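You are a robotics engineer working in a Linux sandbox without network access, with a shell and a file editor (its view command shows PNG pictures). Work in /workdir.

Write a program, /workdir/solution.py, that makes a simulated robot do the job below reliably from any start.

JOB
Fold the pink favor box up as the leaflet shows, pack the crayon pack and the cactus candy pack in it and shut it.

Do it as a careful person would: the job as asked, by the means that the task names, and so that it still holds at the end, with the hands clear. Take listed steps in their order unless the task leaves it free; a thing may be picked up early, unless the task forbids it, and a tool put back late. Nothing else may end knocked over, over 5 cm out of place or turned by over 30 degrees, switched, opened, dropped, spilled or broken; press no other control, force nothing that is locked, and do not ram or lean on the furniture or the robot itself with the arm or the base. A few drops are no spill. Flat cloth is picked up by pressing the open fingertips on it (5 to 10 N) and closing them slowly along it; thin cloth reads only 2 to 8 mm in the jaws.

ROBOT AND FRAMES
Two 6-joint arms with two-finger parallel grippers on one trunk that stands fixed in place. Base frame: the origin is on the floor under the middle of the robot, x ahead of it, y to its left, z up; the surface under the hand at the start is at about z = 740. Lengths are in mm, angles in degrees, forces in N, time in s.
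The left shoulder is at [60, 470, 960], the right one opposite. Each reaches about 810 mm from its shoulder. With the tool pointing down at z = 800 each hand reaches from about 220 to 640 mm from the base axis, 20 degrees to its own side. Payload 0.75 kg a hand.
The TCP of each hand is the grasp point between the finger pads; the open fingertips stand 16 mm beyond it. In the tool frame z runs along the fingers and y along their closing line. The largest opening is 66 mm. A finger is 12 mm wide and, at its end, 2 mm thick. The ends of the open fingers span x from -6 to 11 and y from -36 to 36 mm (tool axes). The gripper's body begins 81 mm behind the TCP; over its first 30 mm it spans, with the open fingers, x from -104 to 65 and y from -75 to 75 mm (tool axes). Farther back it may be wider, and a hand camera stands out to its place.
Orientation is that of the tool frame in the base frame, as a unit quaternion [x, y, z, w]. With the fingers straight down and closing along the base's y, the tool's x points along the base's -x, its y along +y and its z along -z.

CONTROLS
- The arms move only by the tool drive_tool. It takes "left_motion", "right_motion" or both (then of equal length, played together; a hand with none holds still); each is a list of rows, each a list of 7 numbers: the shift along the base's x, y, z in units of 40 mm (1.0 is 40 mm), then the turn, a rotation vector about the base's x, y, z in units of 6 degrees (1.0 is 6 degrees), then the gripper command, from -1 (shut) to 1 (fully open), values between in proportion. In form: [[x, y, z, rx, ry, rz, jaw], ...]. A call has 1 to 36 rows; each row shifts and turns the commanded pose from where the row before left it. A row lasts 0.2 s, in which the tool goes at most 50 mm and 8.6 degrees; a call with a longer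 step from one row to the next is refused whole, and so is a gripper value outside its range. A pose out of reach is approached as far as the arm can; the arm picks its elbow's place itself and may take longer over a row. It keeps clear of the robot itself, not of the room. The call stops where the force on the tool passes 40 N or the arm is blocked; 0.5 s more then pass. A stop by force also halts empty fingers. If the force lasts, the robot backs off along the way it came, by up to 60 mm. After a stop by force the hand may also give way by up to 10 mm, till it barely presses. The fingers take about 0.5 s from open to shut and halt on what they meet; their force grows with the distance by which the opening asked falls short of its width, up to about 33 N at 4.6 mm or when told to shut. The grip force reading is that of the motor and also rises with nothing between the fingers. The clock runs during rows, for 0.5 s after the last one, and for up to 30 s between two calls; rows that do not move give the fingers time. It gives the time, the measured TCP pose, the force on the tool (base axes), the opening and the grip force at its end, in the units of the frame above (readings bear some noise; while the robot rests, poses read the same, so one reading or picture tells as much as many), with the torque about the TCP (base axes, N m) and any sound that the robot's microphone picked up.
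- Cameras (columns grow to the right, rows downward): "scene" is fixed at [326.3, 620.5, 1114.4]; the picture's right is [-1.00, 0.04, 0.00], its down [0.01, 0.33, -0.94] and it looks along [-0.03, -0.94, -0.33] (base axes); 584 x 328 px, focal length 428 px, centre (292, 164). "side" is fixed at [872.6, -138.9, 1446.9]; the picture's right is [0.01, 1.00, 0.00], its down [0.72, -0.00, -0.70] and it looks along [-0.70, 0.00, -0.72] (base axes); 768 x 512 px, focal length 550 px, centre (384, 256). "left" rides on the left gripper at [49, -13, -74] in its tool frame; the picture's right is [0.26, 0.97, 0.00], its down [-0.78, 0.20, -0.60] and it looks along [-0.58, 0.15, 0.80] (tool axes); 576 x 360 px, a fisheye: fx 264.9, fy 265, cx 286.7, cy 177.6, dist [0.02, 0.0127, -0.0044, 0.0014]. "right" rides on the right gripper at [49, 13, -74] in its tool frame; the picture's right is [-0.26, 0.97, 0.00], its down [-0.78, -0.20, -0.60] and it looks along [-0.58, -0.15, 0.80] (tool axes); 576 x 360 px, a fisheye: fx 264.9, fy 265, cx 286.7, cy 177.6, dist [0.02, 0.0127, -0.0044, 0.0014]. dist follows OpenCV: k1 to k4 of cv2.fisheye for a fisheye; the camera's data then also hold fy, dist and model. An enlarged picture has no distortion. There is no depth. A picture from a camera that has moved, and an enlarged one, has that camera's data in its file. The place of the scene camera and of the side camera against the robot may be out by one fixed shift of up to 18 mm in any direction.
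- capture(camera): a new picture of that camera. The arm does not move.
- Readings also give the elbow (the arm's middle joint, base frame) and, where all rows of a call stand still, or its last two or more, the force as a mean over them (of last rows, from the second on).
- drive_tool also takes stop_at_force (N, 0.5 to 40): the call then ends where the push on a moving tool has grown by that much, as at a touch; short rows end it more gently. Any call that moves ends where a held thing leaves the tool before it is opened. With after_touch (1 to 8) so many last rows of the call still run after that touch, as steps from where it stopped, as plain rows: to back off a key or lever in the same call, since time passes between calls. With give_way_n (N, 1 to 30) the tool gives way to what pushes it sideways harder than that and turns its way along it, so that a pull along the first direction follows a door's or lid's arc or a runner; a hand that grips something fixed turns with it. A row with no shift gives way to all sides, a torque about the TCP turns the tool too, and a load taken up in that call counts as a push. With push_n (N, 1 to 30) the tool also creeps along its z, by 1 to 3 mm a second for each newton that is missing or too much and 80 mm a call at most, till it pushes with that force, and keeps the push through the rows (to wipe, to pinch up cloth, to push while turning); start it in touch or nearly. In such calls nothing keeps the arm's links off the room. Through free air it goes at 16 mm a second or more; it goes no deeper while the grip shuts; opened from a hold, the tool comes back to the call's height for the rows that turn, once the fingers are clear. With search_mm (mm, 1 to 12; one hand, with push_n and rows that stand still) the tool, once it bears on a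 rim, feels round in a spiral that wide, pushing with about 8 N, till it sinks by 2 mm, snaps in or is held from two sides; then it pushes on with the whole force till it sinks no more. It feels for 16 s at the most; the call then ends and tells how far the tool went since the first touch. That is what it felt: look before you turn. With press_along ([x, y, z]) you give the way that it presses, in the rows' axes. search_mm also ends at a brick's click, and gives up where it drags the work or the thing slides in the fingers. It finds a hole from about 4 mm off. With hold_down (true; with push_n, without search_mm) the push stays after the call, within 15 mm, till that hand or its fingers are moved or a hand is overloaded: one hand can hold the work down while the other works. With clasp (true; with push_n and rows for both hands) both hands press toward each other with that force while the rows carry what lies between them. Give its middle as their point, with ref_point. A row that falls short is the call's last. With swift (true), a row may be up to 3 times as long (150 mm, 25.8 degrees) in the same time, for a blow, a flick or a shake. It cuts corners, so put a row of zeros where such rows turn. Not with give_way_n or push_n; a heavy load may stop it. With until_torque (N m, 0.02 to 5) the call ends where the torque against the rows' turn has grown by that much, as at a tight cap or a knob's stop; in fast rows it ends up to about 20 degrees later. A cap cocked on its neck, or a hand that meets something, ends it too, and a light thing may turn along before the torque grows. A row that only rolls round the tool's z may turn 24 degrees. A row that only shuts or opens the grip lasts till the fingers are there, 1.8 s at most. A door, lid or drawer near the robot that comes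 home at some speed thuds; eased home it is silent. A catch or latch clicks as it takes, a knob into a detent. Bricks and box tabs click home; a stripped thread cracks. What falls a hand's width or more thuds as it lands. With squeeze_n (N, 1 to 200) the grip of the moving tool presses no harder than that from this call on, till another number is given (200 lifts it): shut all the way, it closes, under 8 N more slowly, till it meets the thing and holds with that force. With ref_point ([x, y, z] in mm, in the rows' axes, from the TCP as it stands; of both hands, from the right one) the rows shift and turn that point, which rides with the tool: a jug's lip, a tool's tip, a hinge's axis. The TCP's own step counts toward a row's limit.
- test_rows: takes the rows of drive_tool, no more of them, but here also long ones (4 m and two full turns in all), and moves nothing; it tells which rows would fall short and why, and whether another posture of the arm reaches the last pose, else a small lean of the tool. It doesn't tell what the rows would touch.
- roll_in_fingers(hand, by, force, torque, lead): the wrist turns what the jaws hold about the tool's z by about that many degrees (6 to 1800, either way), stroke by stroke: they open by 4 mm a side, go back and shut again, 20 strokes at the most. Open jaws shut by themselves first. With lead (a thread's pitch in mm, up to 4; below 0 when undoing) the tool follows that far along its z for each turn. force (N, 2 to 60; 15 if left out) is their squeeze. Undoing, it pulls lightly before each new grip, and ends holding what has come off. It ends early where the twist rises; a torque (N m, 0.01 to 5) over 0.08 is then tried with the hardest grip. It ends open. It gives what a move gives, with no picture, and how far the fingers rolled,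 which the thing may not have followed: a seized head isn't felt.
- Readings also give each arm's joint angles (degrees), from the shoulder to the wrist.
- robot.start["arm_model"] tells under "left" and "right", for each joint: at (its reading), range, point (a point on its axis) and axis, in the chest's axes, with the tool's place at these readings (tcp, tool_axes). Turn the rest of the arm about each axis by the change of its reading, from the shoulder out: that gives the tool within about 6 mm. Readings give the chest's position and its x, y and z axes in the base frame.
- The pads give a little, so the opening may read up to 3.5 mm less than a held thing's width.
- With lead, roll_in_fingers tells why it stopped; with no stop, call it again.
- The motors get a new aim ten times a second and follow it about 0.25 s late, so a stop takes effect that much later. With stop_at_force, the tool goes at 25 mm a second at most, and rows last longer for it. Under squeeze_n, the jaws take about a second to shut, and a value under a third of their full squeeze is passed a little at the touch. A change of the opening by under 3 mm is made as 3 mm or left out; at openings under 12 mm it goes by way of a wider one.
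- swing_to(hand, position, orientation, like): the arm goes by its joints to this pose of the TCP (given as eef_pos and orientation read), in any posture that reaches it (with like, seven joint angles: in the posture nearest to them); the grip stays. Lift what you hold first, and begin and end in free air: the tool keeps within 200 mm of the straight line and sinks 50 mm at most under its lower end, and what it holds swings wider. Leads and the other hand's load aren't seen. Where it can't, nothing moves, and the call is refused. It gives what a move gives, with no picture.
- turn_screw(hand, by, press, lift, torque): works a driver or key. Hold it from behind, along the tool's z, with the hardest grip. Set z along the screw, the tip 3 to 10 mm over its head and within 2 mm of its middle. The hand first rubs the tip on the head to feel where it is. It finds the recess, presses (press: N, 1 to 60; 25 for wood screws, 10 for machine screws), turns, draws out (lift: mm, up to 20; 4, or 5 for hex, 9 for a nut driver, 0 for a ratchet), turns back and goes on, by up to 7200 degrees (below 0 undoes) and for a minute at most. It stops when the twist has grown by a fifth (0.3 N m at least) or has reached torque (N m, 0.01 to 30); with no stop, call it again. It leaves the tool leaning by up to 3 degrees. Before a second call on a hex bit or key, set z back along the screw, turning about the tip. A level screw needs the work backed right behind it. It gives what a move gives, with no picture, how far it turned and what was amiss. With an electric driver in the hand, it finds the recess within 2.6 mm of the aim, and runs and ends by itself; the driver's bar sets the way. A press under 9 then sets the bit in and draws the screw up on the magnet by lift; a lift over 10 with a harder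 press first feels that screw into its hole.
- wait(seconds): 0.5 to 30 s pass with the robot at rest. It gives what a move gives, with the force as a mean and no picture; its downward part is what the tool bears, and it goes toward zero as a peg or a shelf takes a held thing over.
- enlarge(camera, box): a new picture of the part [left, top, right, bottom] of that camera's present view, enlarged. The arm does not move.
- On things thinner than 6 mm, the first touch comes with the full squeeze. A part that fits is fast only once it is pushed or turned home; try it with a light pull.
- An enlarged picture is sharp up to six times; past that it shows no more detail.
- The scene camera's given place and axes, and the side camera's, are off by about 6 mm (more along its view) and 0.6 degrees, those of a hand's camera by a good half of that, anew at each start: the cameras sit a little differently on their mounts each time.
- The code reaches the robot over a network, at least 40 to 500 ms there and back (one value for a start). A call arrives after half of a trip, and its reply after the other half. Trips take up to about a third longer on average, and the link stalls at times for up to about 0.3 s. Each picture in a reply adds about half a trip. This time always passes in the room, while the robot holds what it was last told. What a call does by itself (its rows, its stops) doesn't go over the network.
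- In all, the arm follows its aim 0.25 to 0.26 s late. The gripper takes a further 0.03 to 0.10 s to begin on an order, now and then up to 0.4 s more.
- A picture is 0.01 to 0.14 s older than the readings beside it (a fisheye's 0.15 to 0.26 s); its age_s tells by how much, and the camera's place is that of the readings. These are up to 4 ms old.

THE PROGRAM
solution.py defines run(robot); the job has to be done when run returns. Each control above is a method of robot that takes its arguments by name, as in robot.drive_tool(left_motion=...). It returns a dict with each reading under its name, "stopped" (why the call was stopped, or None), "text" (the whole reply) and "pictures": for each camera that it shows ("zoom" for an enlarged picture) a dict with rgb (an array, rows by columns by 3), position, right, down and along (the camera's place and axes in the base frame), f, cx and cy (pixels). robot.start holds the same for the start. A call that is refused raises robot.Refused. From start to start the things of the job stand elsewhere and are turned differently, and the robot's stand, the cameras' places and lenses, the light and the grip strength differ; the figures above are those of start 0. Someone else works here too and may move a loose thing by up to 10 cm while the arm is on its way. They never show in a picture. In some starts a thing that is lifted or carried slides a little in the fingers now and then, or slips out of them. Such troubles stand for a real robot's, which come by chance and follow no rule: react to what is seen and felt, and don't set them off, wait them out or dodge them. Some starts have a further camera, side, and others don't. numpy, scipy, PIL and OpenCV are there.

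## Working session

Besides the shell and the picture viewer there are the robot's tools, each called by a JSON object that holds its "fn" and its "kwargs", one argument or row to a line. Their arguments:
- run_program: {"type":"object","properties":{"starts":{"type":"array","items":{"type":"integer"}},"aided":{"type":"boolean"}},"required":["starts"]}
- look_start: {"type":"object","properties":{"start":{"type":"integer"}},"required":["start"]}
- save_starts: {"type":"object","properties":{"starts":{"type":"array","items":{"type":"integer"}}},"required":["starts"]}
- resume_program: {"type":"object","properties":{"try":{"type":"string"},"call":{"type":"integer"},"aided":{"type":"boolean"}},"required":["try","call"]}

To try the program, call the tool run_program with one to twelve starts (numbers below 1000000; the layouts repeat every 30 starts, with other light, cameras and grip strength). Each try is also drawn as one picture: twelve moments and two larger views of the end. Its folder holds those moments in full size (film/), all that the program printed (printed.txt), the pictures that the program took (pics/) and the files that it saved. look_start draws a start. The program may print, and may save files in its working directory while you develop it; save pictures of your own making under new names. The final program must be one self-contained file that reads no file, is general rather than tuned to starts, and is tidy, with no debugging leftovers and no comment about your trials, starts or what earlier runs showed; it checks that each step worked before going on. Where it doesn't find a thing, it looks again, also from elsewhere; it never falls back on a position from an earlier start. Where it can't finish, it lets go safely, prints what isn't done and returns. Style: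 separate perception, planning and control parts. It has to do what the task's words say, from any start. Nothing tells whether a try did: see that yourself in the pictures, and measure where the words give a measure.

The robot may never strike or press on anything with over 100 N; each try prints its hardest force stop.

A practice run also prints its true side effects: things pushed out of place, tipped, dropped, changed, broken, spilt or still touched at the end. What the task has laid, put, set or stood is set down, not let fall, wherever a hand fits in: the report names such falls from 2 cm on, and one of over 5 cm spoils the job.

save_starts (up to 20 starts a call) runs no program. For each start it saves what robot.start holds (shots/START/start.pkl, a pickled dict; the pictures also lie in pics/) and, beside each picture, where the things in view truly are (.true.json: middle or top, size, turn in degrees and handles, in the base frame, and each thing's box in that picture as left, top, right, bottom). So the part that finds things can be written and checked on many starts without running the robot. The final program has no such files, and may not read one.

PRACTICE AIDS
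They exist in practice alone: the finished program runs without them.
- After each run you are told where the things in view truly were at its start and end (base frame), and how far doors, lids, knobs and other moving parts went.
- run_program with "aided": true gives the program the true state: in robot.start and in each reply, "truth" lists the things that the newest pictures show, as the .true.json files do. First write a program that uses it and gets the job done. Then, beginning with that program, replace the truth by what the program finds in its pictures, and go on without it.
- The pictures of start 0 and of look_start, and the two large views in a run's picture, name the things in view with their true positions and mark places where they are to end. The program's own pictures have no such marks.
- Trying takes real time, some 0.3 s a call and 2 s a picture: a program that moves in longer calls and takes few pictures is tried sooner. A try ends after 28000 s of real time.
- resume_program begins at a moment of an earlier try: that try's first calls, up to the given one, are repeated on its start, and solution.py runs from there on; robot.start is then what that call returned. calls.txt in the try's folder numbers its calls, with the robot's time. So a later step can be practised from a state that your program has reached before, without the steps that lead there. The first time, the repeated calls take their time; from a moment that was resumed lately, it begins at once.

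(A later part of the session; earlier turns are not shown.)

{"fn": "run_program", "kwargs": {
  "starts": [90,91,94,96,97,98,99,102,103,105,106,108]
}}

```text
start 90: the program ran to its end; ended at 718 s after 369 calls; force stops 0; side effects: none; picture: runs/078_start90/film.png
truly, at the start (base frame, mm): pink favor box middle [247.0, -71.0, 741.0], turned -92.0 degrees; crayon pack middle [419.0, 97.0, 749.0], turned 40.0 degrees; pink favor box inside top [251.0, -72.0, 743.0], turned -92.0 degrees; cactus candy pack middle [391.0, -376.0, 750.0], turned -105.0 degrees; pink favor box left back ear middle [333.0, 36.0, 741.0], turned to 0.0 degrees (shut 90.0, open 0.0); pink favor box left lid wing middle [417.0, 20.0, 741.0], turned to 0.0 degrees (shut 90.0, open 0.0); pink favor box left outer wall middle [250.0, 45.0, 741.0], turned to -0.0 degrees (shut 90.0, open 0.0); pink favor box left wall top middle [251.0, 75.0, 741.0], turned to 0.0 degrees (shut 90.0, open 0.0); pink favor box back wall middle [331.0, -74.0, 741.0], turned to -0.0 degrees (shut 90.0, open 0.0); pink favor box left inner wall middle [252.0, 106.0, 741.0], turned to 0.0 degrees (shut 90.0, open 0.0); pink favor box lid middle [413.0, -77.0, 741.0], turned to -0.0 degrees (shut 90.0, open 0.0); pink favor box left front ear middle [168.0, 41.0, 741.0], turned to -0.0 degrees (shut 90.0, open 0.0); pink favor box tuck flap middle [492.0, -79.0, 741.0], turned to -0.0 degrees (shut 90.0, open 0.0); pink favor box right inner wall middle [241.0, -248.0, 741.0], turned to 0.0 degrees (shut 90.0, open 0.0); pink favor box right back ear middle [326.0, -184.0, 741.0], turned to 0.0 degrees (shut 90.0, open 0.0); pink favor box right wall top middle [242.0, -218.0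, 741.0], turned to 0.0 degrees (shut 90.0, open 0.0)
truly, at the end (base frame, mm): pink favor box middle [382.0, 0.0, 741.0], turned -86.0 degrees; crayon pack middle [380.0, 32.0, 752.0], turned 4.0 degrees; pink favor box inside top [386.0, 0.0, 743.0], turned -86.0 degrees; cactus candy pack middle [386.0, -30.0, 753.0], turned 4.0 degrees; pink favor box right wall top middle [388.0, -85.0, 796.0], turned to 93.6 degrees (shut 90.0, open 0.0); pink favor box left wall top middle [376.0, 85.0, 796.0], turned to 92.4 degrees (shut 90.0, open 0.0); pink favor box right outer wall middle [388.0, -89.0, 769.0], turned to 89.5 degrees (shut 90.0, open 0.0); pink favor box right front ear middle [356.0, -88.0, 768.0], turned to 89.5 degrees (shut 90.0, open 0.0); pink favor box left outer wall middle [376.0, 88.0, 769.0], turned to 89.5 degrees (shut 90.0, open 0.0); pink favor box right inner wall middle [388.0, -82.0, 769.0], turned to 85.7 degrees (shut 90.0, open 0.0); pink favor box right lid wing middle [387.0, -73.0, 775.0], turned to 103.3 degrees (shut 90.0, open 0.0); pink favor box left inner wall middle [376.0, 81.0, 769.0], turned to 86.8 degrees (shut 90.0, open 0.0); pink favor box left back ear middle [407.0, 87.0, 767.0], turned to 89.5 degrees (shut 90.0, open 0.0); pink favor box left front ear middle [344.0, 82.0, 768.0], turned to 89.5 degrees (shut 90.0, open 0.0); pink favor box right back ear middle [419.0, -83.0, 767.0], turned to 89.5 degrees (shut 90.0, open 0.0); pink favor box left lid wing middle [377.0, 72.0, 775.0], turned to 103.3 degrees (shut 90.0, open 0.0)
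truly, parts that move: pink favor box left back ear turns from 90 (shut) to 0 (open) degrees: 0 at the start, 0 to 172 on the way, 89.5 at the end; pink favor box left lid wing turns from 90 (shut) to 0 (open) degrees: 0 at the start, 0 to 172 on the way, 103.3 at the end; pink favor box left outer wall turns from 90 (shut) to 0 (open) degrees: -0 at the start, -0 to 90.6 on the way, 89.5 at the end; pink favor box left wall top turns from 90 (shut) to 0 (open) degrees: 0 at the start, 0 to 97.9 on the way, 92.4 at the end; pink favor box back wall turns from 90 (shut) to 0 (open) degrees: -0 at the start, -0 to 94.8 on the way, 91.2 at the end; pink favor box left inner wall turns from 90 (shut) to 0 (open) degrees: 0 at the start, 0 to 110.4 on the way, 86.8 at the end; pink favor box lid turns from 90 (shut) to 0 (open) degrees: -0 at the start, -2.3 to 91.2 on the way, 91.2 at the end; pink favor box left front ear turns from 90 (shut) to 0 (open) degrees: -0 at the start, -27.9 to 172 on the way, 89.5 at the end

start 91: the program ran to its end; ended at 640 s after 398 calls; force stops 0; side effects: none; picture: runs/078_start91/film.png
truly, at the start (base frame, mm): pink favor box middle [344.0, 12.0, 741.0], turned -87.0 degrees; crayon pack middle [562.0, 202.0, 749.0], turned 3.0 degrees; pink favor box inside top [348.0, 13.0, 743.0], turned -87.0 degrees; cactus candy pack middle [380.0, -244.0, 750.0], turned 105.0 degrees; pink favor box right outer wall middle [349.0, -103.0, 741.0], turned to -0.0 degrees (shut 90.0, open 0.0); pink favor box right wall top middle [351.0, -134.0, 741.0], turned to 0.0 degrees (shut 90.0, open 0.0); pink favor box right inner wall middle [352.0, -165.0, 741.0], turned to 0.0 degrees (shut 90.0, open 0.0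); pink favor box right front ear middle [267.0, -101.0, 741.0], turned to -0.0 degrees (shut 90.0, open 0.0); pink favor box right back ear middle [432.0, -93.0, 741.0], turned to 0.0 degrees (shut 90.0, open 0.0); pink favor box front wall middle [261.0, 9.0, 741.0], turned to 0.0 degrees (shut 90.0, open 0.0); pink favor box back wall middle [428.0, 16.0, 741.0], turned to -0.0 degrees (shut 90.0, open 0.0); pink favor box right lid wing middle [516.0, -77.0, 741.0], turned to 0.0 degrees (shut 90.0, open 0.0); pink favor box lid middle [510.0, 20.0, 741.0], turned to -0.0 degrees (shut 90.0, open 0.0); pink favor box left outer wall middle [339.0, 128.0, 741.0], turned to -0.0 degrees (shut 90.0, open 0.0); pink favor box left front ear middle [257.0, 118.0, 741.0], turned to -0.0 degrees (shut 90.0, open 0.0); pink favor box left back ear middle [422.0, 126.0, 741.0], turned to 0.0 degrees (shut 90.0, open 0.0)
truly, at the end (base frame, mm): pink favor box middle [376.0, -13.0, 741.0], turned -78.0 degrees; crayon pack middle [372.0, 17.0, 752.0], turned 10.0 degrees; pink favor box inside top [380.0, -12.0, 743.0], turned -78.0 degrees; cactus candy pack middle [385.0, -47.0, 753.0], turned -169.0 degrees; pink favor box left wall top middle [358.0, 70.0, 796.0], turned to 92.3 degrees (shut 90.0, open 0.0); pink favor box right wall top middle [394.0, -96.0, 796.0], turned to 92.5 degrees (shut 90.0, open 0.0); pink favor box right front ear middle [362.0, -103.0, 768.0], turned to 89.5 degrees (shut 90.0, open 0.0); pink favor box left outer wall middle [357.0, 74.0, 769.0], turned to 89.5 degrees (shut 90.0, open 0.0); pink favor box left back ear middle [388.0, 77.0, 767.0], turned to 89.5 degrees (shut 90.0, open 0.0); pink favor box right outer wall middle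 [394.0, -99.0, 769.0], turned to 89.5 degrees (shut 90.0, open 0.0); pink favor box left inner wall middle [359.0, 67.0, 769.0], turned to 87.0 degrees (shut 90.0, open 0.0); pink favor box right inner wall middle [393.0, -92.0, 769.0], turned to 86.7 degrees (shut 90.0, open 0.0); pink favor box left lid wing middle [361.0, 58.0, 775.0], turned to 103.3 degrees (shut 90.0, open 0.0); pink favor box right lid wing middle [391.0, -84.0, 775.0], turned to 103.3 degrees (shut 90.0, open 0.0); pink favor box left front ear middle [327.0, 64.0, 768.0], turned to 89.5 degrees (shut 90.0, open 0.0); pink favor box right back ear middle [424.0, -90.0, 767.0], turned to 89.5 degrees (shut 90.0, open 0.0)
truly, parts that move: pink favor box right outer wall turns from 90 (shut) to 0 (open) degrees: -0 at the start, -0 to 90.7 on the way, 89.5 at the end; pink favor box right wall top turns from 90 (shut) to 0 (open) degrees: 0 at the start, 0 to 98.5 on the way, 92.5 at the end; pink favor box right inner wall turns from 90 (shut) to 0 (open) degrees: 0 at the start, 0 to 108.6 on the way, 86.7 at the end; pink favor box right front ear turns from 90 (shut) to 0 (open) degrees: -0 at the start, -24.7 to 172 on the way, 89.5 at the end; pink favor box right back ear turns from 90 (shut) to 0 (open) degrees: 0 at the start, 0 to 172 on the way, 89.5 at the end; pink favor box front wall turns from 90 (shut) to 0 (open) degrees: 0 at the start, 0 to 145.2 on the way, 89.3 at the end; pink favor box back wall turns from 90 (shut) to 0 (open) degrees: -0 at the start, -0 to 93.9 on the way, 91.3 at the end; pink favor box right lid wing turns from 90 (shut) to 0 (open) degrees: 0 at the start, 0 to 172 on the way, 103.3 at the end

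start 94: the program ran to its end; ended at 789 s after 387 calls; force stops 0; side effects: none; picture: runs/078_start94/film.png
truly, at the start (base frame, mm): pink favor box middle [334.0, -37.0, 741.0], turned -116.0 degrees; crayon pack middle [536.0, 320.0, 749.0], turned -110.0 degrees; pink favor box inside top [337.0, -38.0, 743.0], turned -116.0 degrees; cactus candy pack middle [477.0, -335.0, 750.0], turned 61.0 degrees; pink favor box left front ear middle [306.0, 98.0, 741.0], turned to -0.0 degrees (shut 90.0, open 0.0); pink favor box left wall top middle [397.0, 96.0, 741.0], turned to 0.0 degrees (shut 90.0, open 0.0); pink favor box left inner wall middle [410.0, 123.0, 741.0], turned to 0.0 degrees (shut 90.0, open 0.0); pink favor box left outer wall middle [384.0, 68.0, 741.0], turned to -0.0 degrees (shut 90.0, open 0.0); pink favor box front wall middle [258.0, -1.0, 741.0], turned to 0.0 degrees (shut 90.0, open 0.0); pink favor box left back ear middle [456.0, 27.0, 741.0], turned to 0.0 degrees (shut 90.0, open 0.0); pink favor box right outer wall middle [283.0, -141.0, 741.0], turned to -0.0 degrees (shut 90.0, open 0.0); pink favor box right wall top middle [270.0, -169.0, 741.0], turned to 0.0 degrees (shut 90.0, open 0.0); pink favor box right front ear middle [212.0, -100.0, 741.0], turned to -0.0 degrees (shut 90.0, open 0.0); pink favor box right inner wall middle [257.0, -196.0, 741.0], turned to 0.0 degrees (shut 90.0, open 0.0); pink favor box right back ear middle [361.0, -171.0, 741.0], turned to 0.0 degrees (shut 90.0, open 0.0); pink favor box back wall middle [409.0, -73.0, 741.0], turned to -0.0 degrees (shut 90.0, open 0.0)
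truly, at the end (base frame, mm): pink favor box middle [388.0, -3.0, 741.0], turned -89.0 degrees; crayon pack middle [386.0, 31.0, 752.0], turned -179.0 degrees; pink favor box inside top [392.0, -3.0, 743.0], turned -89.0 degrees; cactus candy pack middle [392.0, -31.0, 753.0], turned 1.0 degrees; pink favor box right wall top middle [390.0, -88.0, 796.0], turned to 93.6 degrees (shut 90.0, open 0.0); pink favor box left wall top middle [386.0, 83.0, 796.0], turned to 92.4 degrees (shut 90.0, open 0.0); pink favor box right outer wall middle [390.0, -91.0, 769.0], turned to 89.5 degrees (shut 90.0, open 0.0); pink favor box left outer wall middle [386.0, 86.0, 769.0], turned to 89.5 degrees (shut 90.0, open 0.0); pink favor box right front ear middle [358.0, -88.0, 768.0], turned to 89.5 degrees (shut 90.0, open 0.0); pink favor box right inner wall middle [390.0, -84.0, 769.0], turned to 85.6 degrees (shut 90.0, open 0.0); pink favor box right lid wing middle [390.0, -75.0, 775.0], turned to 103.3 degrees (shut 90.0, open 0.0); pink favor box left inner wall middle [386.0, 79.0, 769.0], turned to 86.8 degrees (shut 90.0, open 0.0); pink favor box left front ear middle [354.0, 82.0, 768.0], turned to 89.5 degrees (shut 90.0, open 0.0); pink favor box right back ear middle [421.0, -87.0, 767.0], turned to 89.5 degrees (shut 90.0, open 0.0); pink favor box left back ear middle [418.0, 83.0, 767.0], turned to 89.5 degrees (shut 90.0, open 0.0); pink favor box left lid wing middle [387.0, 70.0, 775.0], turned to 103.3 degrees (shut 90.0, open 0.0)
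truly, parts that move: pink favor box left front ear turns from 90 (shut) to 0 (open) degrees: -0 at the start, -28 to 172 on the way, 89.5 at the end; pink favor box left wall top turns from 90 (shut) to 0 (open) degrees: 0 at the start, 0 to 98.1 on the way, 92.4 at the end; pink favor box left inner wall turns from 90 (shut) to 0 (open) degrees: 0 at the start, 0 to 109.5 on the way, 86.8 at the end; pink favor box left outer wall turns from 90 (shut) to 0 (open) degrees: -0 at the start, -0 to 90.5 on the way, 89.5 at the end; pink favor box front wall turns from 90 (shut) to 0 (open) degrees: 0 at the start, 0 to 146.9 on the way, 89.2 at the end; pink favor box left back ear turns from 90 (shut) to 0 (open) degrees: 0 at the start, 0 to 172 on the way, 89.5 at the end; pink favor box right outer wall turns from 90 (shut) to 0 (open) degrees: -0 at the start, -0 to 90.8 on the way, 89.5 at the end; pink favor box right wall top turns from 90 (shut) to 0 (open) degrees: 0 at the start, 0 to 98.6 on the way, 93.6 at the end

start 96: the program ran to its end; ended at 651 s after 387 calls; force stops 0; side effects: none; picture: runs/078_start96/film.png
truly, at the start (base frame, mm): pink favor box middle [281.0, -145.0, 741.0], turned -76.0 degrees; crayon pack middle [309.0, 192.0, 749.0], turned 128.0 degrees; pink favor box inside top [285.0, -144.0, 743.0], turned -76.0 degrees; cactus candy pack middle [394.0, -356.0, 750.0], turned -167.0 degrees; pink favor box left back ear middle [335.0, -19.0, 741.0], turned to 0.0 degrees (shut 90.0, open 0.0); pink favor box left lid wing middle [421.0, -11.0, 741.0], turned to 0.0 degrees (shut 90.0, open 0.0); pink favor box left inner wall middle [239.0, 27.0, 741.0], turned to 0.0 degrees (shut 90.0,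 open 0.0); pink favor box left wall top middle [246.0, -2.0, 741.0], turned to 0.0 degrees (shut 90.0, open 0.0); pink favor box left outer wall middle [254.0, -32.0, 741.0], turned to -0.0 degrees (shut 90.0, open 0.0); pink favor box right inner wall middle [323.0, -317.0, 741.0], turned to 0.0 degrees (shut 90.0, open 0.0); pink favor box right wall top middle [316.0, -288.0, 741.0], turned to 0.0 degrees (shut 90.0, open 0.0); pink favor box back wall middle [363.0, -125.0, 741.0], turned to -0.0 degrees (shut 90.0, open 0.0); pink favor box lid middle [443.0, -105.0, 741.0], turned to -0.0 degrees (shut 90.0, open 0.0); pink favor box right outer wall middle [309.0, -258.0, 741.0], turned to -0.0 degrees (shut 90.0, open 0.0); pink favor box right back ear middle [388.0, -232.0, 741.0], turned to 0.0 degrees (shut 90.0, open 0.0); pink favor box left front ear middle [175.0, -58.0, 741.0], turned to -0.0 degrees (shut 90.0, open 0.0)
truly, at the end (base frame, mm): pink favor box middle [373.0, -33.0, 742.0], turned -93.0 degrees; crayon pack middle [378.0, 4.0, 752.0], turned 177.0 degrees; pink favor box inside top [377.0, -33.0, 743.0], turned -93.0 degrees; cactus candy pack middle [377.0, -64.0, 753.0], turned -4.0 degrees; pink favor box left lid wing middle [378.0, 62.0, 806.0], turned to -26.6 degrees (shut 90.0, open 0.0); pink favor box right wall top middle [368.0, -118.0, 796.0], turned to 93.5 degrees (shut 90.0, open 0.0); pink favor box left wall top middle [378.0, 52.0, 796.0], turned to 95.1 degrees (shut 90.0, open 0.0); pink favor box right outer wall middle [368.0, -121.0, 769.0], turned to 89.5 degrees (shut 90.0, open 0.0); pink favor box right inner wall middle [369.0, -114.0, 769.0], turned to 85.7 degrees (shut 90.0, open 0.0); pink favor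 box left outer wall middle [379.0, 55.0, 769.0], turned to 89.5 degrees (shut 90.0, open 0.0); pink favor box right back ear middle [400.0, -120.0, 767.0], turned to 89.5 degrees (shut 90.0, open 0.0); pink favor box right lid wing middle [368.0, -105.0, 777.0], turned to 103.3 degrees (shut 90.0, open 0.0); pink favor box right front ear middle [336.0, -116.0, 768.0], turned to 89.5 degrees (shut 90.0, open 0.0); pink favor box left front ear middle [346.0, 54.0, 768.0], turned to 89.5 degrees (shut 90.0, open 0.0); pink favor box left inner wall middle [378.0, 49.0, 769.0], turned to 85.2 degrees (shut 90.0, open 0.0); pink favor box left back ear middle [409.0, 50.0, 767.0], turned to 89.5 degrees (shut 90.0, open 0.0)
truly, parts that move: pink favor box left back ear turns from 90 (shut) to 0 (open) degrees: 0 at the start, 0 to 172 on the way, 89.5 at the end; pink favor box left lid wing turns from 90 (shut) to 0 (open) degrees: 0 at the start, -32.6 to 75.9 on the way, -26.6 at the end; pink favor box left inner wall turns from 90 (shut) to 0 (open) degrees: 0 at the start, 0 to 110.1 on the way, 85.2 at the end; pink favor box left wall top turns from 90 (shut) to 0 (open) degrees: 0 at the start, 0 to 98.1 on the way, 95.1 at the end; pink favor box left outer wall turns from 90 (shut) to 0 (open) degrees: -0 at the start, -0 to 90.5 on the way, 89.5 at the end; pink favor box right inner wall turns from 90 (shut) to 0 (open) degrees: 0 at the start, 0 to 110 on the way, 85.7 at the end; pink favor box right wall top turns from 90 (shut) to 0 (open) degrees: 0 at the start, 0 to 98.7 on the way, 93.5 at the end; pink favor box back wall turns from 90 (shut) to 0 (open) degrees: -0 at the start, -0 to 93.4 on the way, 91.2 at the end

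start 97: the program ran to its end; ended at 802 s after 385 calls; force stops 0; side effects: none; picture: runs/078_start97/film.png
truly, at the start (base frame, mm): pink favor box middle [261.0, -60.0, 741.0], turned -64.0 degrees; crayon pack middle [303.0, 301.0, 749.0], turned 75.0 degrees; pink favor box inside top [264.0, -59.0, 743.0], turned -64.0 degrees; cactus candy pack middle [294.0, -336.0, 750.0], turned 73.0 degrees; pink favor box left lid wing middle [369.0, 100.0, 741.0], turned to 0.0 degrees (shut 90.0, open 0.0); pink favor box left back ear middle [287.0, 74.0, 741.0], turned to 0.0 degrees (shut 90.0, open 0.0); pink favor box lid middle [410.0, 12.0, 741.0], turned to -0.0 degrees (shut 90.0, open 0.0); pink favor box back wall middle [336.0, -24.0, 741.0], turned to -0.0 degrees (shut 90.0, open 0.0); pink favor box right outer wall middle [311.0, -165.0, 741.0], turned to -0.0 degrees (shut 90.0, open 0.0); pink favor box right wall top middle [325.0, -193.0, 741.0], turned to 0.0 degrees (shut 90.0, open 0.0); pink favor box left outer wall middle [210.0, 44.0, 741.0], turned to -0.0 degrees (shut 90.0, open 0.0); pink favor box right inner wall middle [338.0, -220.0, 741.0], turned to 0.0 degrees (shut 90.0, open 0.0); pink favor box tuck flap middle [481.0, 47.0, 741.0], turned to -0.0 degrees (shut 90.0, open 0.0); pink favor box left wall top middle [197.0, 72.0, 741.0], turned to 0.0 degrees (shut 90.0, open 0.0); pink favor box right back ear middle [383.0, -123.0, 741.0], turned to 0.0 degrees (shut 90.0, open 0.0); pink favor box right front ear middle [234.0, -195.0, 741.0], turned to -0.0 degrees (shut 90.0, open 0.0)
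truly, at the end (base frame, mm): pink favor box middle [382.0, -2.0, 741.0], turned -89.0 degrees; pink favor box inside top [386.0, -2.0, 743.0], turned -89.0 degrees; cactus candy pack middle [388.0, -32.0, 753.0], turned 1.0 degrees; pink favor box right wall top middle [384.0, -88.0, 796.0], turned to 93.6 degrees (shut 90.0, open 0.0); pink favor box left wall top middle [381.0, 83.0, 796.0], turned to 91.9 degrees (shut 90.0, open 0.0); pink favor box right outer wall middle [384.0, -91.0, 769.0], turned to 89.5 degrees (shut 90.0, open 0.0); pink favor box right front ear middle [352.0, -88.0, 768.0], turned to 89.5 degrees (shut 90.0, open 0.0); pink favor box right inner wall middle [384.0, -84.0, 769.0], turned to 85.7 degrees (shut 90.0, open 0.0); pink favor box left outer wall middle [381.0, 86.0, 769.0], turned to 89.5 degrees (shut 90.0, open 0.0); pink favor box right lid wing middle [384.0, -75.0, 775.0], turned to 103.3 degrees (shut 90.0, open 0.0); pink favor box right back ear middle [415.0, -87.0, 767.0], turned to 89.5 degrees (shut 90.0, open 0.0); pink favor box left inner wall middle [381.0, 79.0, 769.0], turned to 87.4 degrees (shut 90.0, open 0.0); pink favor box left back ear middle [412.0, 83.0, 767.0], turned to 89.5 degrees (shut 90.0, open 0.0); pink favor box left lid wing middle [381.0, 70.0, 775.0], turned to 103.3 degrees (shut 90.0, open 0.0); pink favor box lid middle [383.0, -2.0, 794.0], turned to 91.2 degrees (shut 90.0, open 0.0); pink favor box tuck flap middle [329.0, -3.0, 768.0], turned to 88.3 degrees (shut 90.0, open 0.0)
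truly, parts that move: pink favor box left lid wing turns from 90 (shut) to 0 (open) degrees: 0 at the start, 0 to 172 on the way, 103.3 at the end; pink favor box left back ear turns from 90 (shut) to 0 (open) degrees: 0 at the start, 0 to 172 on the way, 89.5 at the end; pink favor box lid turns from 90 (shut) to 0 (open) degrees: -0 at the start, -3 to 91.2 on the way, 91.2 at the end; pink favor box back wall turns from 90 (shut) to 0 (open) degrees: -0 at the start, -0 to 94.1 on the way, 91.2 at the end; pink favor box right outer wall turns from 90 (shut) to 0 (open) degrees: -0 at the start, -0 to 90.8 on the way, 89.5 at the end; pink favor box right wall top turns from 90 (shut) to 0 (open) degrees: 0 at the start, 0 to 98.6 on the way, 93.6 at the end; pink favor box left outer wall turns from 90 (shut) to 0 (open) degrees: -0 at the start, -0 to 90.5 on the way, 89.5 at the end; pink favor box right inner wall turns from 90 (shut) to 0 (open) degrees: 0 at the start, 0 to 109.8 on the way, 85.7 at the end

start 98: the program ran to its end; ended at 614 s after 374 calls; force stops 0; side effects: none; picture: runs/078_start98/film.png
truly, at the start (base frame, mm): pink favor box middle [369.0, 68.0, 741.0], turned -102.0 degrees; crayon pack middle [511.0, 283.0, 749.0], turned 101.0 degrees; pink favor box inside top [373.0, 67.0, 743.0], turned -102.0 degrees; cactus candy pack middle [537.0, -167.0, 750.0], turned 69.0 degrees; pink favor box left inner wall middle [405.0, 242.0, 741.0], turned to 0.0 degrees (shut 90.0, open 0.0); pink favor box left wall top middle [399.0, 212.0, 741.0], turned to 0.0 degrees (shut 90.0, open 0.0); pink favor box left outer wall middle [392.0, 182.0, 741.0], turned to -0.0 degrees (shut 90.0, open 0.0);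 pink favor box left front ear middle [310.0, 193.0, 741.0], turned to -0.0 degrees (shut 90.0, open 0.0); pink favor box left back ear middle [472.0, 159.0, 741.0], turned to 0.0 degrees (shut 90.0, open 0.0); pink favor box left lid wing middle [553.0, 129.0, 741.0], turned to 0.0 degrees (shut 90.0, open 0.0); pink favor box front wall middle [287.0, 85.0, 741.0], turned to 0.0 degrees (shut 90.0, open 0.0); pink favor box back wall middle [451.0, 51.0, 741.0], turned to -0.0 degrees (shut 90.0, open 0.0); pink favor box lid middle [532.0, 34.0, 741.0], turned to -0.0 degrees (shut 90.0, open 0.0)
truly, at the end (base frame, mm): pink favor box middle [387.0, -7.0, 741.0], turned -84.0 degrees; crayon pack middle [386.0, 27.0, 752.0], turned 6.0 degrees; pink favor box inside top [391.0, -7.0, 743.0], turned -84.0 degrees; cactus candy pack middle [393.0, -37.0, 753.0], turned 6.0 degrees; pink favor box right wall top middle [396.0, -92.0, 796.0], turned to 92.6 degrees (shut 90.0, open 0.0); pink favor box left wall top middle [378.0, 77.0, 796.0], turned to 92.4 degrees (shut 90.0, open 0.0); pink favor box left outer wall middle [378.0, 81.0, 769.0], turned to 89.5 degrees (shut 90.0, open 0.0); pink favor box right front ear middle [364.0, -95.0, 768.0], turned to 89.5 degrees (shut 90.0, open 0.0); pink favor box right outer wall middle [396.0, -95.0, 769.0], turned to 89.5 degrees (shut 90.0, open 0.0); pink favor box left back ear middle [409.0, 81.0, 767.0], turned to 89.5 degrees (shut 90.0, open 0.0); pink favor box left inner wall middle [378.0, 74.0, 769.0], turned to 86.9 degrees (shut 90.0, open 0.0); pink favor box right inner wall middle [396.0, -88.0, 769.0], turned to 86.6 degrees (shut 90.0, open 0.0); pink favor box right lid wing middle [395.0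, -79.0, 775.0], turned to 103.3 degrees (shut 90.0, open 0.0); pink favor box left lid wing middle [379.0, 65.0, 775.0], turned to 103.3 degrees (shut 90.0, open 0.0); pink favor box left front ear middle [346.0, 74.0, 768.0], turned to 89.5 degrees (shut 90.0, open 0.0); pink favor box right back ear middle [427.0, -89.0, 767.0], turned to 89.5 degrees (shut 90.0, open 0.0)
truly, parts that move: pink favor box left inner wall turns from 90 (shut) to 0 (open) degrees: 0 at the start, 0 to 112.1 on the way, 86.9 at the end; pink favor box left wall top turns from 90 (shut) to 0 (open) degrees: 0 at the start, 0 to 98.7 on the way, 92.4 at the end; pink favor box left outer wall turns from 90 (shut) to 0 (open) degrees: -0 at the start, -0 to 90.5 on the way, 89.5 at the end; pink favor box left front ear turns from 90 (shut) to 0 (open) degrees: -0 at the start, -23.9 to 172 on the way, 89.5 at the end; pink favor box left back ear turns from 90 (shut) to 0 (open) degrees: 0 at the start, 0 to 172 on the way, 89.5 at the end; pink favor box left lid wing turns from 90 (shut) to 0 (open) degrees: 0 at the start, 0 to 172 on the way, 103.3 at the end; pink favor box front wall turns from 90 (shut) to 0 (open) degrees: 0 at the start, 0 to 144.9 on the way, 89.2 at the end; pink favor box back wall turns from 90 (shut) to 0 (open) degrees: -0 at the start, -0 to 92.6 on the way, 91.2 at the end

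start 99: the program ran to its end; ended at 623 s after 371 calls; force stops 0; side effects: none; picture: runs/078_start99/film.png
truly, at the start (base frame, mm): pink favor box middle [350.0, -109.0, 741.0], turned -88.0 degrees; crayon pack middle [504.0, 360.0, 749.0], turned 153.0 degrees; pink favor box inside top [354.0, -109.0, 743.0], turned -88.0 degrees; cactus candy pack middle [386.0, -478.0, 750.0], turned 114.0 degrees; pink favor box left wall top middle [346.0, 38.0, 741.0], turned to 0.0 degrees (shut 90.0, open 0.0); pink favor box left inner wall middle [345.0, 68.0, 741.0], turned to 0.0 degrees (shut 90.0, open 0.0); pink favor box left outer wall middle [347.0, 7.0, 741.0], turned to -0.0 degrees (shut 90.0, open 0.0); pink favor box left back ear middle [429.0, 3.0, 741.0], turned to 0.0 degrees (shut 90.0, open 0.0); pink favor box left front ear middle [264.0, -2.0, 741.0], turned to -0.0 degrees (shut 90.0, open 0.0); pink favor box right inner wall middle [356.0, -286.0, 741.0], turned to 0.0 degrees (shut 90.0, open 0.0); pink favor box right wall top middle [355.0, -256.0, 741.0], turned to 0.0 degrees (shut 90.0, open 0.0); pink favor box left lid wing middle [515.0, -7.0, 741.0], turned to 0.0 degrees (shut 90.0, open 0.0); pink favor box back wall middle [434.0, -106.0, 741.0], turned to -0.0 degrees (shut 90.0, open 0.0); pink favor box front wall middle [267.0, -112.0, 741.0], turned to 0.0 degrees (shut 90.0, open 0.0); pink favor box right outer wall middle [354.0, -225.0, 741.0], turned to -0.0 degrees (shut 90.0, open 0.0); pink favor box right front ear middle [271.0, -221.0, 741.0], turned to -0.0 degrees (shut 90.0, open 0.0)
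truly, at the end (base frame, mm): pink favor box middle [380.0, -8.0, 741.0], turned -89.0 degrees; crayon pack middle [383.0, 24.0, 752.0], turned -180.0 degrees; pink favor box inside top [384.0, -8.0, 743.0], turned -89.0 degrees; cactus candy pack middle [381.0, -38.0, 753.0], turned -179.0 degrees; pink favor box right wall top middle [381.0, -93.0, 796.0], turned to 93.5 degrees (shut 90.0, open 0.0); pink favor box left wall top middle [378.0, 77.0, 796.0], turned to 91.8 degrees (shut 90.0, open 0.0); pink favor box right outer wall middle [381.0, -97.0, 769.0], turned to 89.5 degrees (shut 90.0, open 0.0); pink favor box left outer wall middle [378.0, 80.0, 769.0], turned to 89.5 degrees (shut 90.0, open 0.0); pink favor box right front ear middle [349.0, -94.0, 768.0], turned to 89.5 degrees (shut 90.0, open 0.0); pink favor box left inner wall middle [378.0, 73.0, 769.0], turned to 87.4 degrees (shut 90.0, open 0.0); pink favor box right inner wall middle [381.0, -90.0, 769.0], turned to 85.7 degrees (shut 90.0, open 0.0); pink favor box left front ear middle [346.0, 76.0, 768.0], turned to 89.5 degrees (shut 90.0, open 0.0); pink favor box left back ear middle [409.0, 77.0, 767.0], turned to 89.5 degrees (shut 90.0, open 0.0); pink favor box right lid wing middle [381.0, -81.0, 775.0], turned to 103.3 degrees (shut 90.0, open 0.0); pink favor box left lid wing middle [378.0, 64.0, 775.0], turned to 103.3 degrees (shut 90.0, open 0.0); pink favor box lid middle [380.0, -8.0, 794.0], turned to 91.2 degrees (shut 90.0, open 0.0)
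truly, parts that move: pink favor box left wall top turns from 90 (shut) to 0 (open) degrees: 0 at the start, 0 to 98.2 on the way, 91.8 at the end; pink favor box left inner wall turns from 90 (shut) to 0 (open) degrees: 0 at the start, 0 to 107.3 on the way, 87.4 at the end; pink favor box left outer wall turns from 90 (shut) to 0 (open) degrees: -0 at the start, -0 to 90.5 on the way, 89.5 at the end; pink favor box left back ear turns from 90 (shut) to 0 (open) degrees: 0 at the start, 0 to 172 on the way, 89.5 at the end; pink favor box left front ear turns from 90 (shut) to 0 (open) degrees: -0 at the start, -31.4 to 172 on the way, 89.5 at the end; pink favor box right inner wall turns from 90 (shut) to 0 (open) degrees: 0 at the start, 0 to 109 on the way, 85.7 at the end; pink favor box right wall top turns from 90 (shut) to 0 (open) degrees: 0 at the start, 0 to 98.4 on the way, 93.5 at the end; pink favor box left lid wing turns from 90 (shut) to 0 (open) degrees: 0 at the start, 0 to 172 on the way, 103.3 at the end

start 102: the program ran to its end; ended at 649 s after 393 calls; force stops 0; side effects: none; picture: runs/078_start102/film.png
truly, at the start (base frame, mm): pink favor box middle [289.0, -124.0, 741.0], turned -95.0 degrees; crayon pack middle [339.0, 176.0, 749.0], turned 153.0 degrees; pink favor box inside top [293.0, -125.0, 743.0], turned -95.0 degrees; cactus candy pack middle [393.0, -337.0, 750.0], turned -49.0 degrees; pink favor box left back ear middle [380.0, -22.0, 741.0], turned to 0.0 degrees (shut 90.0, open 0.0); pink favor box left outer wall middle [298.0, -9.0, 741.0], turned to -0.0 degrees (shut 90.0, open 0.0); pink favor box left wall top middle [300.0, 22.0, 741.0], turned to 0.0 degrees (shut 90.0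, open 0.0); pink favor box left inner wall middle [303.0, 52.0, 741.0], turned to 0.0 degrees (shut 90.0, open 0.0); pink favor box right inner wall middle [275.0, -301.0, 741.0], turned to 0.0 degrees (shut 90.0, open 0.0); pink favor box right wall top middle [277.0, -271.0, 741.0], turned to 0.0 degrees (shut 90.0, open 0.0); pink favor box left lid wing middle [464.0, -41.0, 741.0], turned to 0.0 degrees (shut 90.0, open 0.0); pink favor box right back ear middle [362.0, -240.0, 741.0], turned to 0.0 degrees (shut 90.0, open 0.0); pink favor box back wall middle [373.0, -131.0, 741.0], turned to -0.0 degrees (shut 90.0, open 0.0); pink favor box right outer wall middle [279.0, -240.0, 741.0], turned to -0.0 degrees (shut 90.0, open 0.0); pink favor box left front ear middle [215.0, -8.0, 741.0], turned to -0.0 degrees (shut 90.0, open 0.0); pink favor box right lid wing middle [448.0, -235.0, 741.0], turned to 0.0 degrees (shut 90.0, open 0.0)
truly, at the end (base frame, mm): pink favor box middle [387.0, 3.0, 741.0], turned -87.0 degrees; crayon pack middle [384.0, 38.0, 752.0], turned -178.0 degrees; pink favor box inside top [391.0, 4.0, 743.0], turned -87.0 degrees; cactus candy pack middle [392.0, -25.0, 753.0], turned 3.0 degrees; pink favor box right wall top middle [391.0, -82.0, 796.0], turned to 93.3 degrees (shut 90.0, open 0.0); pink favor box left wall top middle [383.0, 88.0, 796.0], turned to 92.3 degrees (shut 90.0, open 0.0); pink favor box right outer wall middle [391.0, -85.0, 769.0], turned to 89.5 degrees (shut 90.0, open 0.0); pink favor box left outer wall middle [383.0, 92.0, 769.0], turned to 89.5 degrees (shut 90.0, open 0.0); pink favor box right inner wall middle [391.0, -78.0, 769.0], turned to 86.0 degrees (shut 90.0, open 0.0); pink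 favor box left inner wall middle [384.0, 85.0, 769.0], turned to 87.0 degrees (shut 90.0, open 0.0); pink favor box left front ear middle [351.0, 87.0, 768.0], turned to 89.5 degrees (shut 90.0, open 0.0); pink favor box right lid wing middle [390.0, -69.0, 775.0], turned to 103.3 degrees (shut 90.0, open 0.0); pink favor box left back ear middle [414.0, 90.0, 767.0], turned to 89.5 degrees (shut 90.0, open 0.0); pink favor box right back ear middle [422.0, -80.0, 767.0], turned to 89.5 degrees (shut 90.0, open 0.0); pink favor box left lid wing middle [384.0, 76.0, 775.0], turned to 103.3 degrees (shut 90.0, open 0.0); pink favor box lid middle [388.0, 3.0, 794.0], turned to 91.2 degrees (shut 90.0, open 0.0)
truly, parts that move: pink favor box left back ear turns from 90 (shut) to 0 (open) degrees: 0 at the start, 0 to 172 on the way, 89.5 at the end; pink favor box left outer wall turns from 90 (shut) to 0 (open) degrees: -0 at the start, -0 to 90.5 on the way, 89.5 at the end; pink favor box left wall top turns from 90 (shut) to 0 (open) degrees: 0 at the start, 0 to 98.1 on the way, 92.3 at the end; pink favor box left inner wall turns from 90 (shut) to 0 (open) degrees: 0 at the start, 0 to 109.3 on the way, 87 at the end; pink favor box right inner wall turns from 90 (shut) to 0 (open) degrees: 0 at the start, 0 to 109.8 on the way, 86 at the end; pink favor box right wall top turns from 90 (shut) to 0 (open) degrees: 0 at the start, 0 to 98 on the way, 93.3 at the end; pink favor box left lid wing turns from 90 (shut) to 0 (open) degrees: 0 at the start, 0 to 172 on the way, 103.3 at the end; pink favor box right back ear turns from 90 (shut) to 0 (open) degrees: 0 at the start, 0 to 172 on the way, 89.5 at the end

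start 103: the program ran to its end; ended at 768 s after 411 calls; force stops 0; side effects: none; picture: runs/078_start103/film.png
truly, at the start (base frame, mm): pink favor box middle [367.0, -9.0, 741.0], turned -90.0 degrees; crayon pack middle [596.0, 360.0, 749.0], turned -68.0 degrees; pink favor box inside top [371.0, -9.0, 743.0], turned -90.0 degrees; cactus candy pack middle [293.0, -302.0, 750.0], turned -113.0 degrees; pink favor box right outer wall middle [368.0, -125.0, 741.0], turned to -0.0 degrees (shut 90.0, open 0.0); pink favor box right front ear middle [285.0, -119.0, 741.0], turned to -0.0 degrees (shut 90.0, open 0.0); pink favor box right wall top middle [368.0, -156.0, 741.0], turned to 0.0 degrees (shut 90.0, open 0.0); pink favor box right inner wall middle [368.0, -186.0, 741.0], turned to 0.0 degrees (shut 90.0, open 0.0); pink favor box front wall middle [284.0, -9.0, 741.0], turned to 0.0 degrees (shut 90.0, open 0.0); pink favor box right back ear middle [451.0, -118.0, 741.0], turned to 0.0 degrees (shut 90.0, open 0.0); pink favor box back wall middle [452.0, -8.0, 741.0], turned to -0.0 degrees (shut 90.0, open 0.0); pink favor box right lid wing middle [535.0, -105.0, 741.0], turned to 0.0 degrees (shut 90.0, open 0.0); pink favor box left front ear middle [284.0, 101.0, 741.0], turned to -0.0 degrees (shut 90.0, open 0.0); pink favor box left outer wall middle [367.0, 107.0, 741.0], turned to -0.0 degrees (shut 90.0, open 0.0); pink favor box lid middle [534.0, -8.0, 741.0], turned to -0.0 degrees (shut 90.0, open 0.0); pink favor box left back ear middle [449.0, 102.0, 741.0], turned to 0.0 degrees (shut 90.0, open 0.0)
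truly, at the end (base frame, mm): pink favor box middle [375.0, -13.0, 741.0], turned -91.0 degrees; crayon pack middle [376.0, 17.0, 752.0], turned 178.0 degrees; pink favor box inside top [379.0, -13.0, 743.0], turned -91.0 degrees; cactus candy pack middle [376.0, -41.0, 753.0], turned 178.0 degrees; pink favor box right wall top middle [373.0, -98.0, 796.0], turned to 93.6 degrees (shut 90.0, open 0.0); pink favor box left wall top middle [376.0, 72.0, 796.0], turned to 92.3 degrees (shut 90.0, open 0.0); pink favor box right outer wall middle [373.0, -101.0, 769.0], turned to 89.5 degrees (shut 90.0, open 0.0); pink favor box left outer wall middle [376.0, 76.0, 769.0], turned to 89.5 degrees (shut 90.0, open 0.0); pink favor box right front ear middle [341.0, -97.0, 768.0], turned to 89.5 degrees (shut 90.0, open 0.0); pink favor box right inner wall middle [373.0, -94.0, 769.0], turned to 85.7 degrees (shut 90.0, open 0.0); pink favor box right lid wing middle [373.0, -85.0, 775.0], turned to 103.3 degrees (shut 90.0, open 0.0); pink favor box left front ear middle [344.0, 73.0, 768.0], turned to 89.5 degrees (shut 90.0, open 0.0); pink favor box right back ear middle [404.0, -98.0, 767.0], turned to 89.5 degrees (shut 90.0, open 0.0); pink favor box left inner wall middle [376.0, 69.0, 769.0], turned to 86.9 degrees (shut 90.0, open 0.0); pink favor box left lid wing middle [376.0, 60.0, 775.0], turned to 103.3 degrees (shut 90.0, open 0.0); pink favor box left back ear middle [407.0, 72.0, 767.0], turned to 89.5 degrees (shut 90.0, open 0.0)
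truly, parts that move: pink favor box right outer wall turns from 90 (shut) to 0 (open) degrees: -0 at the start, -0 to 90.7 on the way, 89.5 at the end; pink favor box right front ear turns from 90 (shut) to 0 (open) degrees: -0 at the start, -32.8 to 172 on the way, 89.5 at the end; pink favor box right wall top turns from 90 (shut) to 0 (open) degrees: 0 at the start, 0 to 98.7 on the way, 93.6 at the end; pink favor box right inner wall turns from 90 (shut) to 0 (open) degrees: 0 at the start, 0 to 110.8 on the way, 85.7 at the end; pink favor box front wall turns from 90 (shut) to 0 (open) degrees: 0 at the start, 0 to 148.1 on the way, 89.2 at the end; pink favor box right back ear turns from 90 (shut) to 0 (open) degrees: 0 at the start, 0 to 172 on the way, 89.5 at the end; pink favor box back wall turns from 90 (shut) to 0 (open) degrees: -0 at the start, -0 to 94.2 on the way, 91.2 at the end; pink favor box right lid wing turns from 90 (shut) to 0 (open) degrees: 0 at the start, 0 to 172 on the way, 103.3 at the end

start 105: the program ran to its end; ended at 725 s after 428 calls; force stops 0; side effects: none; picture: runs/078_start105/film.png
truly, at the start (base frame, mm): pink favor box middle [387.0, 31.0, 741.0], turned -64.0 degrees; crayon pack middle [362.0, 348.0, 749.0], turned 52.0 degrees; pink favor box inside top [391.0, 32.0, 743.0], turned -64.0 degrees; cactus candy pack middle [468.0, -226.0, 750.0], turned 151.0 degrees; pink favor box left lid wing middle [496.0, 191.0, 741.0], turned to 0.0 degrees (shut 90.0, open 0.0); pink favor box left back ear middle [414.0, 165.0, 741.0], turned to 0.0 degrees (shut 90.0, open 0.0); pink favor box left inner wall middle [311.0, 190.0, 741.0], turned to 0.0 degrees (shut 90.0, open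 0.0); pink favor box left wall top middle [324.0, 163.0, 741.0], turned to 0.0 degrees (shut 90.0, open 0.0); pink favor box left outer wall middle [337.0, 135.0, 741.0], turned to -0.0 degrees (shut 90.0, open 0.0); pink favor box lid middle [537.0, 103.0, 741.0], turned to -0.0 degrees (shut 90.0, open 0.0); pink favor box tuck flap middle [608.0, 137.0, 741.0], turned to -0.0 degrees (shut 90.0, open 0.0); pink favor box back wall middle [463.0, 67.0, 741.0], turned to -0.0 degrees (shut 90.0, open 0.0); pink favor box left front ear middle [265.0, 94.0, 741.0], turned to -0.0 degrees (shut 90.0, open 0.0); pink favor box right lid wing middle [580.0, 16.0, 741.0], turned to 0.0 degrees (shut 90.0, open 0.0); pink favor box right back ear middle [509.0, -33.0, 741.0], turned to 0.0 degrees (shut 90.0, open 0.0); pink favor box front wall middle [312.0, -6.0, 741.0], turned to 0.0 degrees (shut 90.0, open 0.0)
truly, at the end (base frame, mm): pink favor box middle [369.0, 5.0, 741.0], turned -86.0 degrees; crayon pack middle [372.0, 41.0, 752.0], turned 3.0 degrees; pink favor box inside top [373.0, 6.0, 743.0], turned -86.0 degrees; cactus candy pack middle [375.0, -24.0, 753.0], turned -177.0 degrees; pink favor box right wall top middle [375.0, -80.0, 796.0], turned to 93.4 degrees (shut 90.0, open 0.0); pink favor box left wall top middle [363.0, 90.0, 796.0], turned to 92.4 degrees (shut 90.0, open 0.0); pink favor box right outer wall middle [376.0, -83.0, 769.0], turned to 89.5 degrees (shut 90.0, open 0.0); pink favor box left outer wall middle [363.0, 94.0, 769.0], turned to 89.5 degrees (shut 90.0, open 0.0); pink favor box right front ear middle [343.0, -82.0, 768.0], turned to 89.5 degrees (shut 90.0, open 0.0); pink favor box right inner wall middle [375.0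, -76.0, 769.0], turned to 85.8 degrees (shut 90.0, open 0.0); pink favor box left inner wall middle [363.0, 87.0, 769.0], turned to 86.9 degrees (shut 90.0, open 0.0); pink favor box left front ear middle [331.0, 88.0, 768.0], turned to 89.5 degrees (shut 90.0, open 0.0); pink favor box left back ear middle [394.0, 92.0, 767.0], turned to 89.5 degrees (shut 90.0, open 0.0); pink favor box right lid wing middle [374.0, -67.0, 775.0], turned to 103.3 degrees (shut 90.0, open 0.0); pink favor box right back ear middle [406.0, -77.0, 767.0], turned to 89.5 degrees (shut 90.0, open 0.0); pink favor box left lid wing middle [364.0, 78.0, 775.0], turned to 103.3 degrees (shut 90.0, open 0.0)
truly, parts that move: pink favor box left lid wing turns from 90 (shut) to 0 (open) degrees: 0 at the start, 0 to 172 on the way, 103.3 at the end; pink favor box left back ear turns from 90 (shut) to 0 (open) degrees: 0 at the start, 0 to 172 on the way, 89.5 at the end; pink favor box left inner wall turns from 90 (shut) to 0 (open) degrees: 0 at the start, 0 to 110.6 on the way, 86.9 at the end; pink favor box left wall top turns from 90 (shut) to 0 (open) degrees: 0 at the start, 0 to 97.9 on the way, 92.4 at the end; pink favor box left outer wall turns from 90 (shut) to 0 (open) degrees: -0 at the start, -0 to 90.6 on the way, 89.5 at the end; pink favor box lid turns from 90 (shut) to 0 (open) degrees: -0 at the start, -2.9 to 91.2 on the way, 91.2 at the end; pink favor box tuck flap turns from 90 (shut) to 0 (open) degrees: -0 at the start, -0 to 116.4 on the way, 88.4 at the end; pink favor box back wall turns from 90 (shut) to 0 (open) degrees: -0 at the start, -0 to 95 on the way, 91.3 at the end

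start 106: the program ran to its end; ended at 640 s after 393 calls; force stops 0; side effects: none; picture: runs/078_start106/film.png
truly, at the start (base frame, mm): pink favor box middle [329.0, 38.0, 741.0], turned -71.0 degrees; crayon pack middle [374.0, 352.0, 749.0], turned 144.0 degrees; pink favor box inside top [333.0, 39.0, 743.0], turned -71.0 degrees; cactus candy pack middle [377.0, -245.0, 750.0], turned 93.0 degrees; pink favor box right wall top middle [376.0, -101.0, 741.0], turned to 0.0 degrees (shut 90.0, open 0.0); pink favor box right outer wall middle [366.0, -72.0, 741.0], turned to -0.0 degrees (shut 90.0, open 0.0); pink favor box right front ear middle [286.0, -92.0, 741.0], turned to -0.0 degrees (shut 90.0, open 0.0); pink favor box right inner wall middle [386.0, -130.0, 741.0], turned to 0.0 degrees (shut 90.0, open 0.0); pink favor box right back ear middle [443.0, -40.0, 741.0], turned to 0.0 degrees (shut 90.0, open 0.0); pink favor box front wall middle [250.0, 11.0, 741.0], turned to 0.0 degrees (shut 90.0, open 0.0); pink favor box left back ear middle [373.0, 168.0, 741.0], turned to 0.0 degrees (shut 90.0, open 0.0); pink favor box left wall top middle [283.0, 177.0, 741.0], turned to 0.0 degrees (shut 90.0, open 0.0); pink favor box left inner wall middle [273.0, 206.0, 741.0], turned to 0.0 degrees (shut 90.0, open 0.0); pink favor box left outer wall middle [292.0, 148.0, 741.0], turned to -0.0 degrees (shut 90.0, open 0.0); pink favor box back wall middle [409.0, 65.0, 741.0], turned to -0.0 degrees (shut 90.0, open 0.0); pink favor box left lid wing middle [457.0, 183.0, 741.0], turned to 0.0 degrees (shut 90.0, open 0.0)
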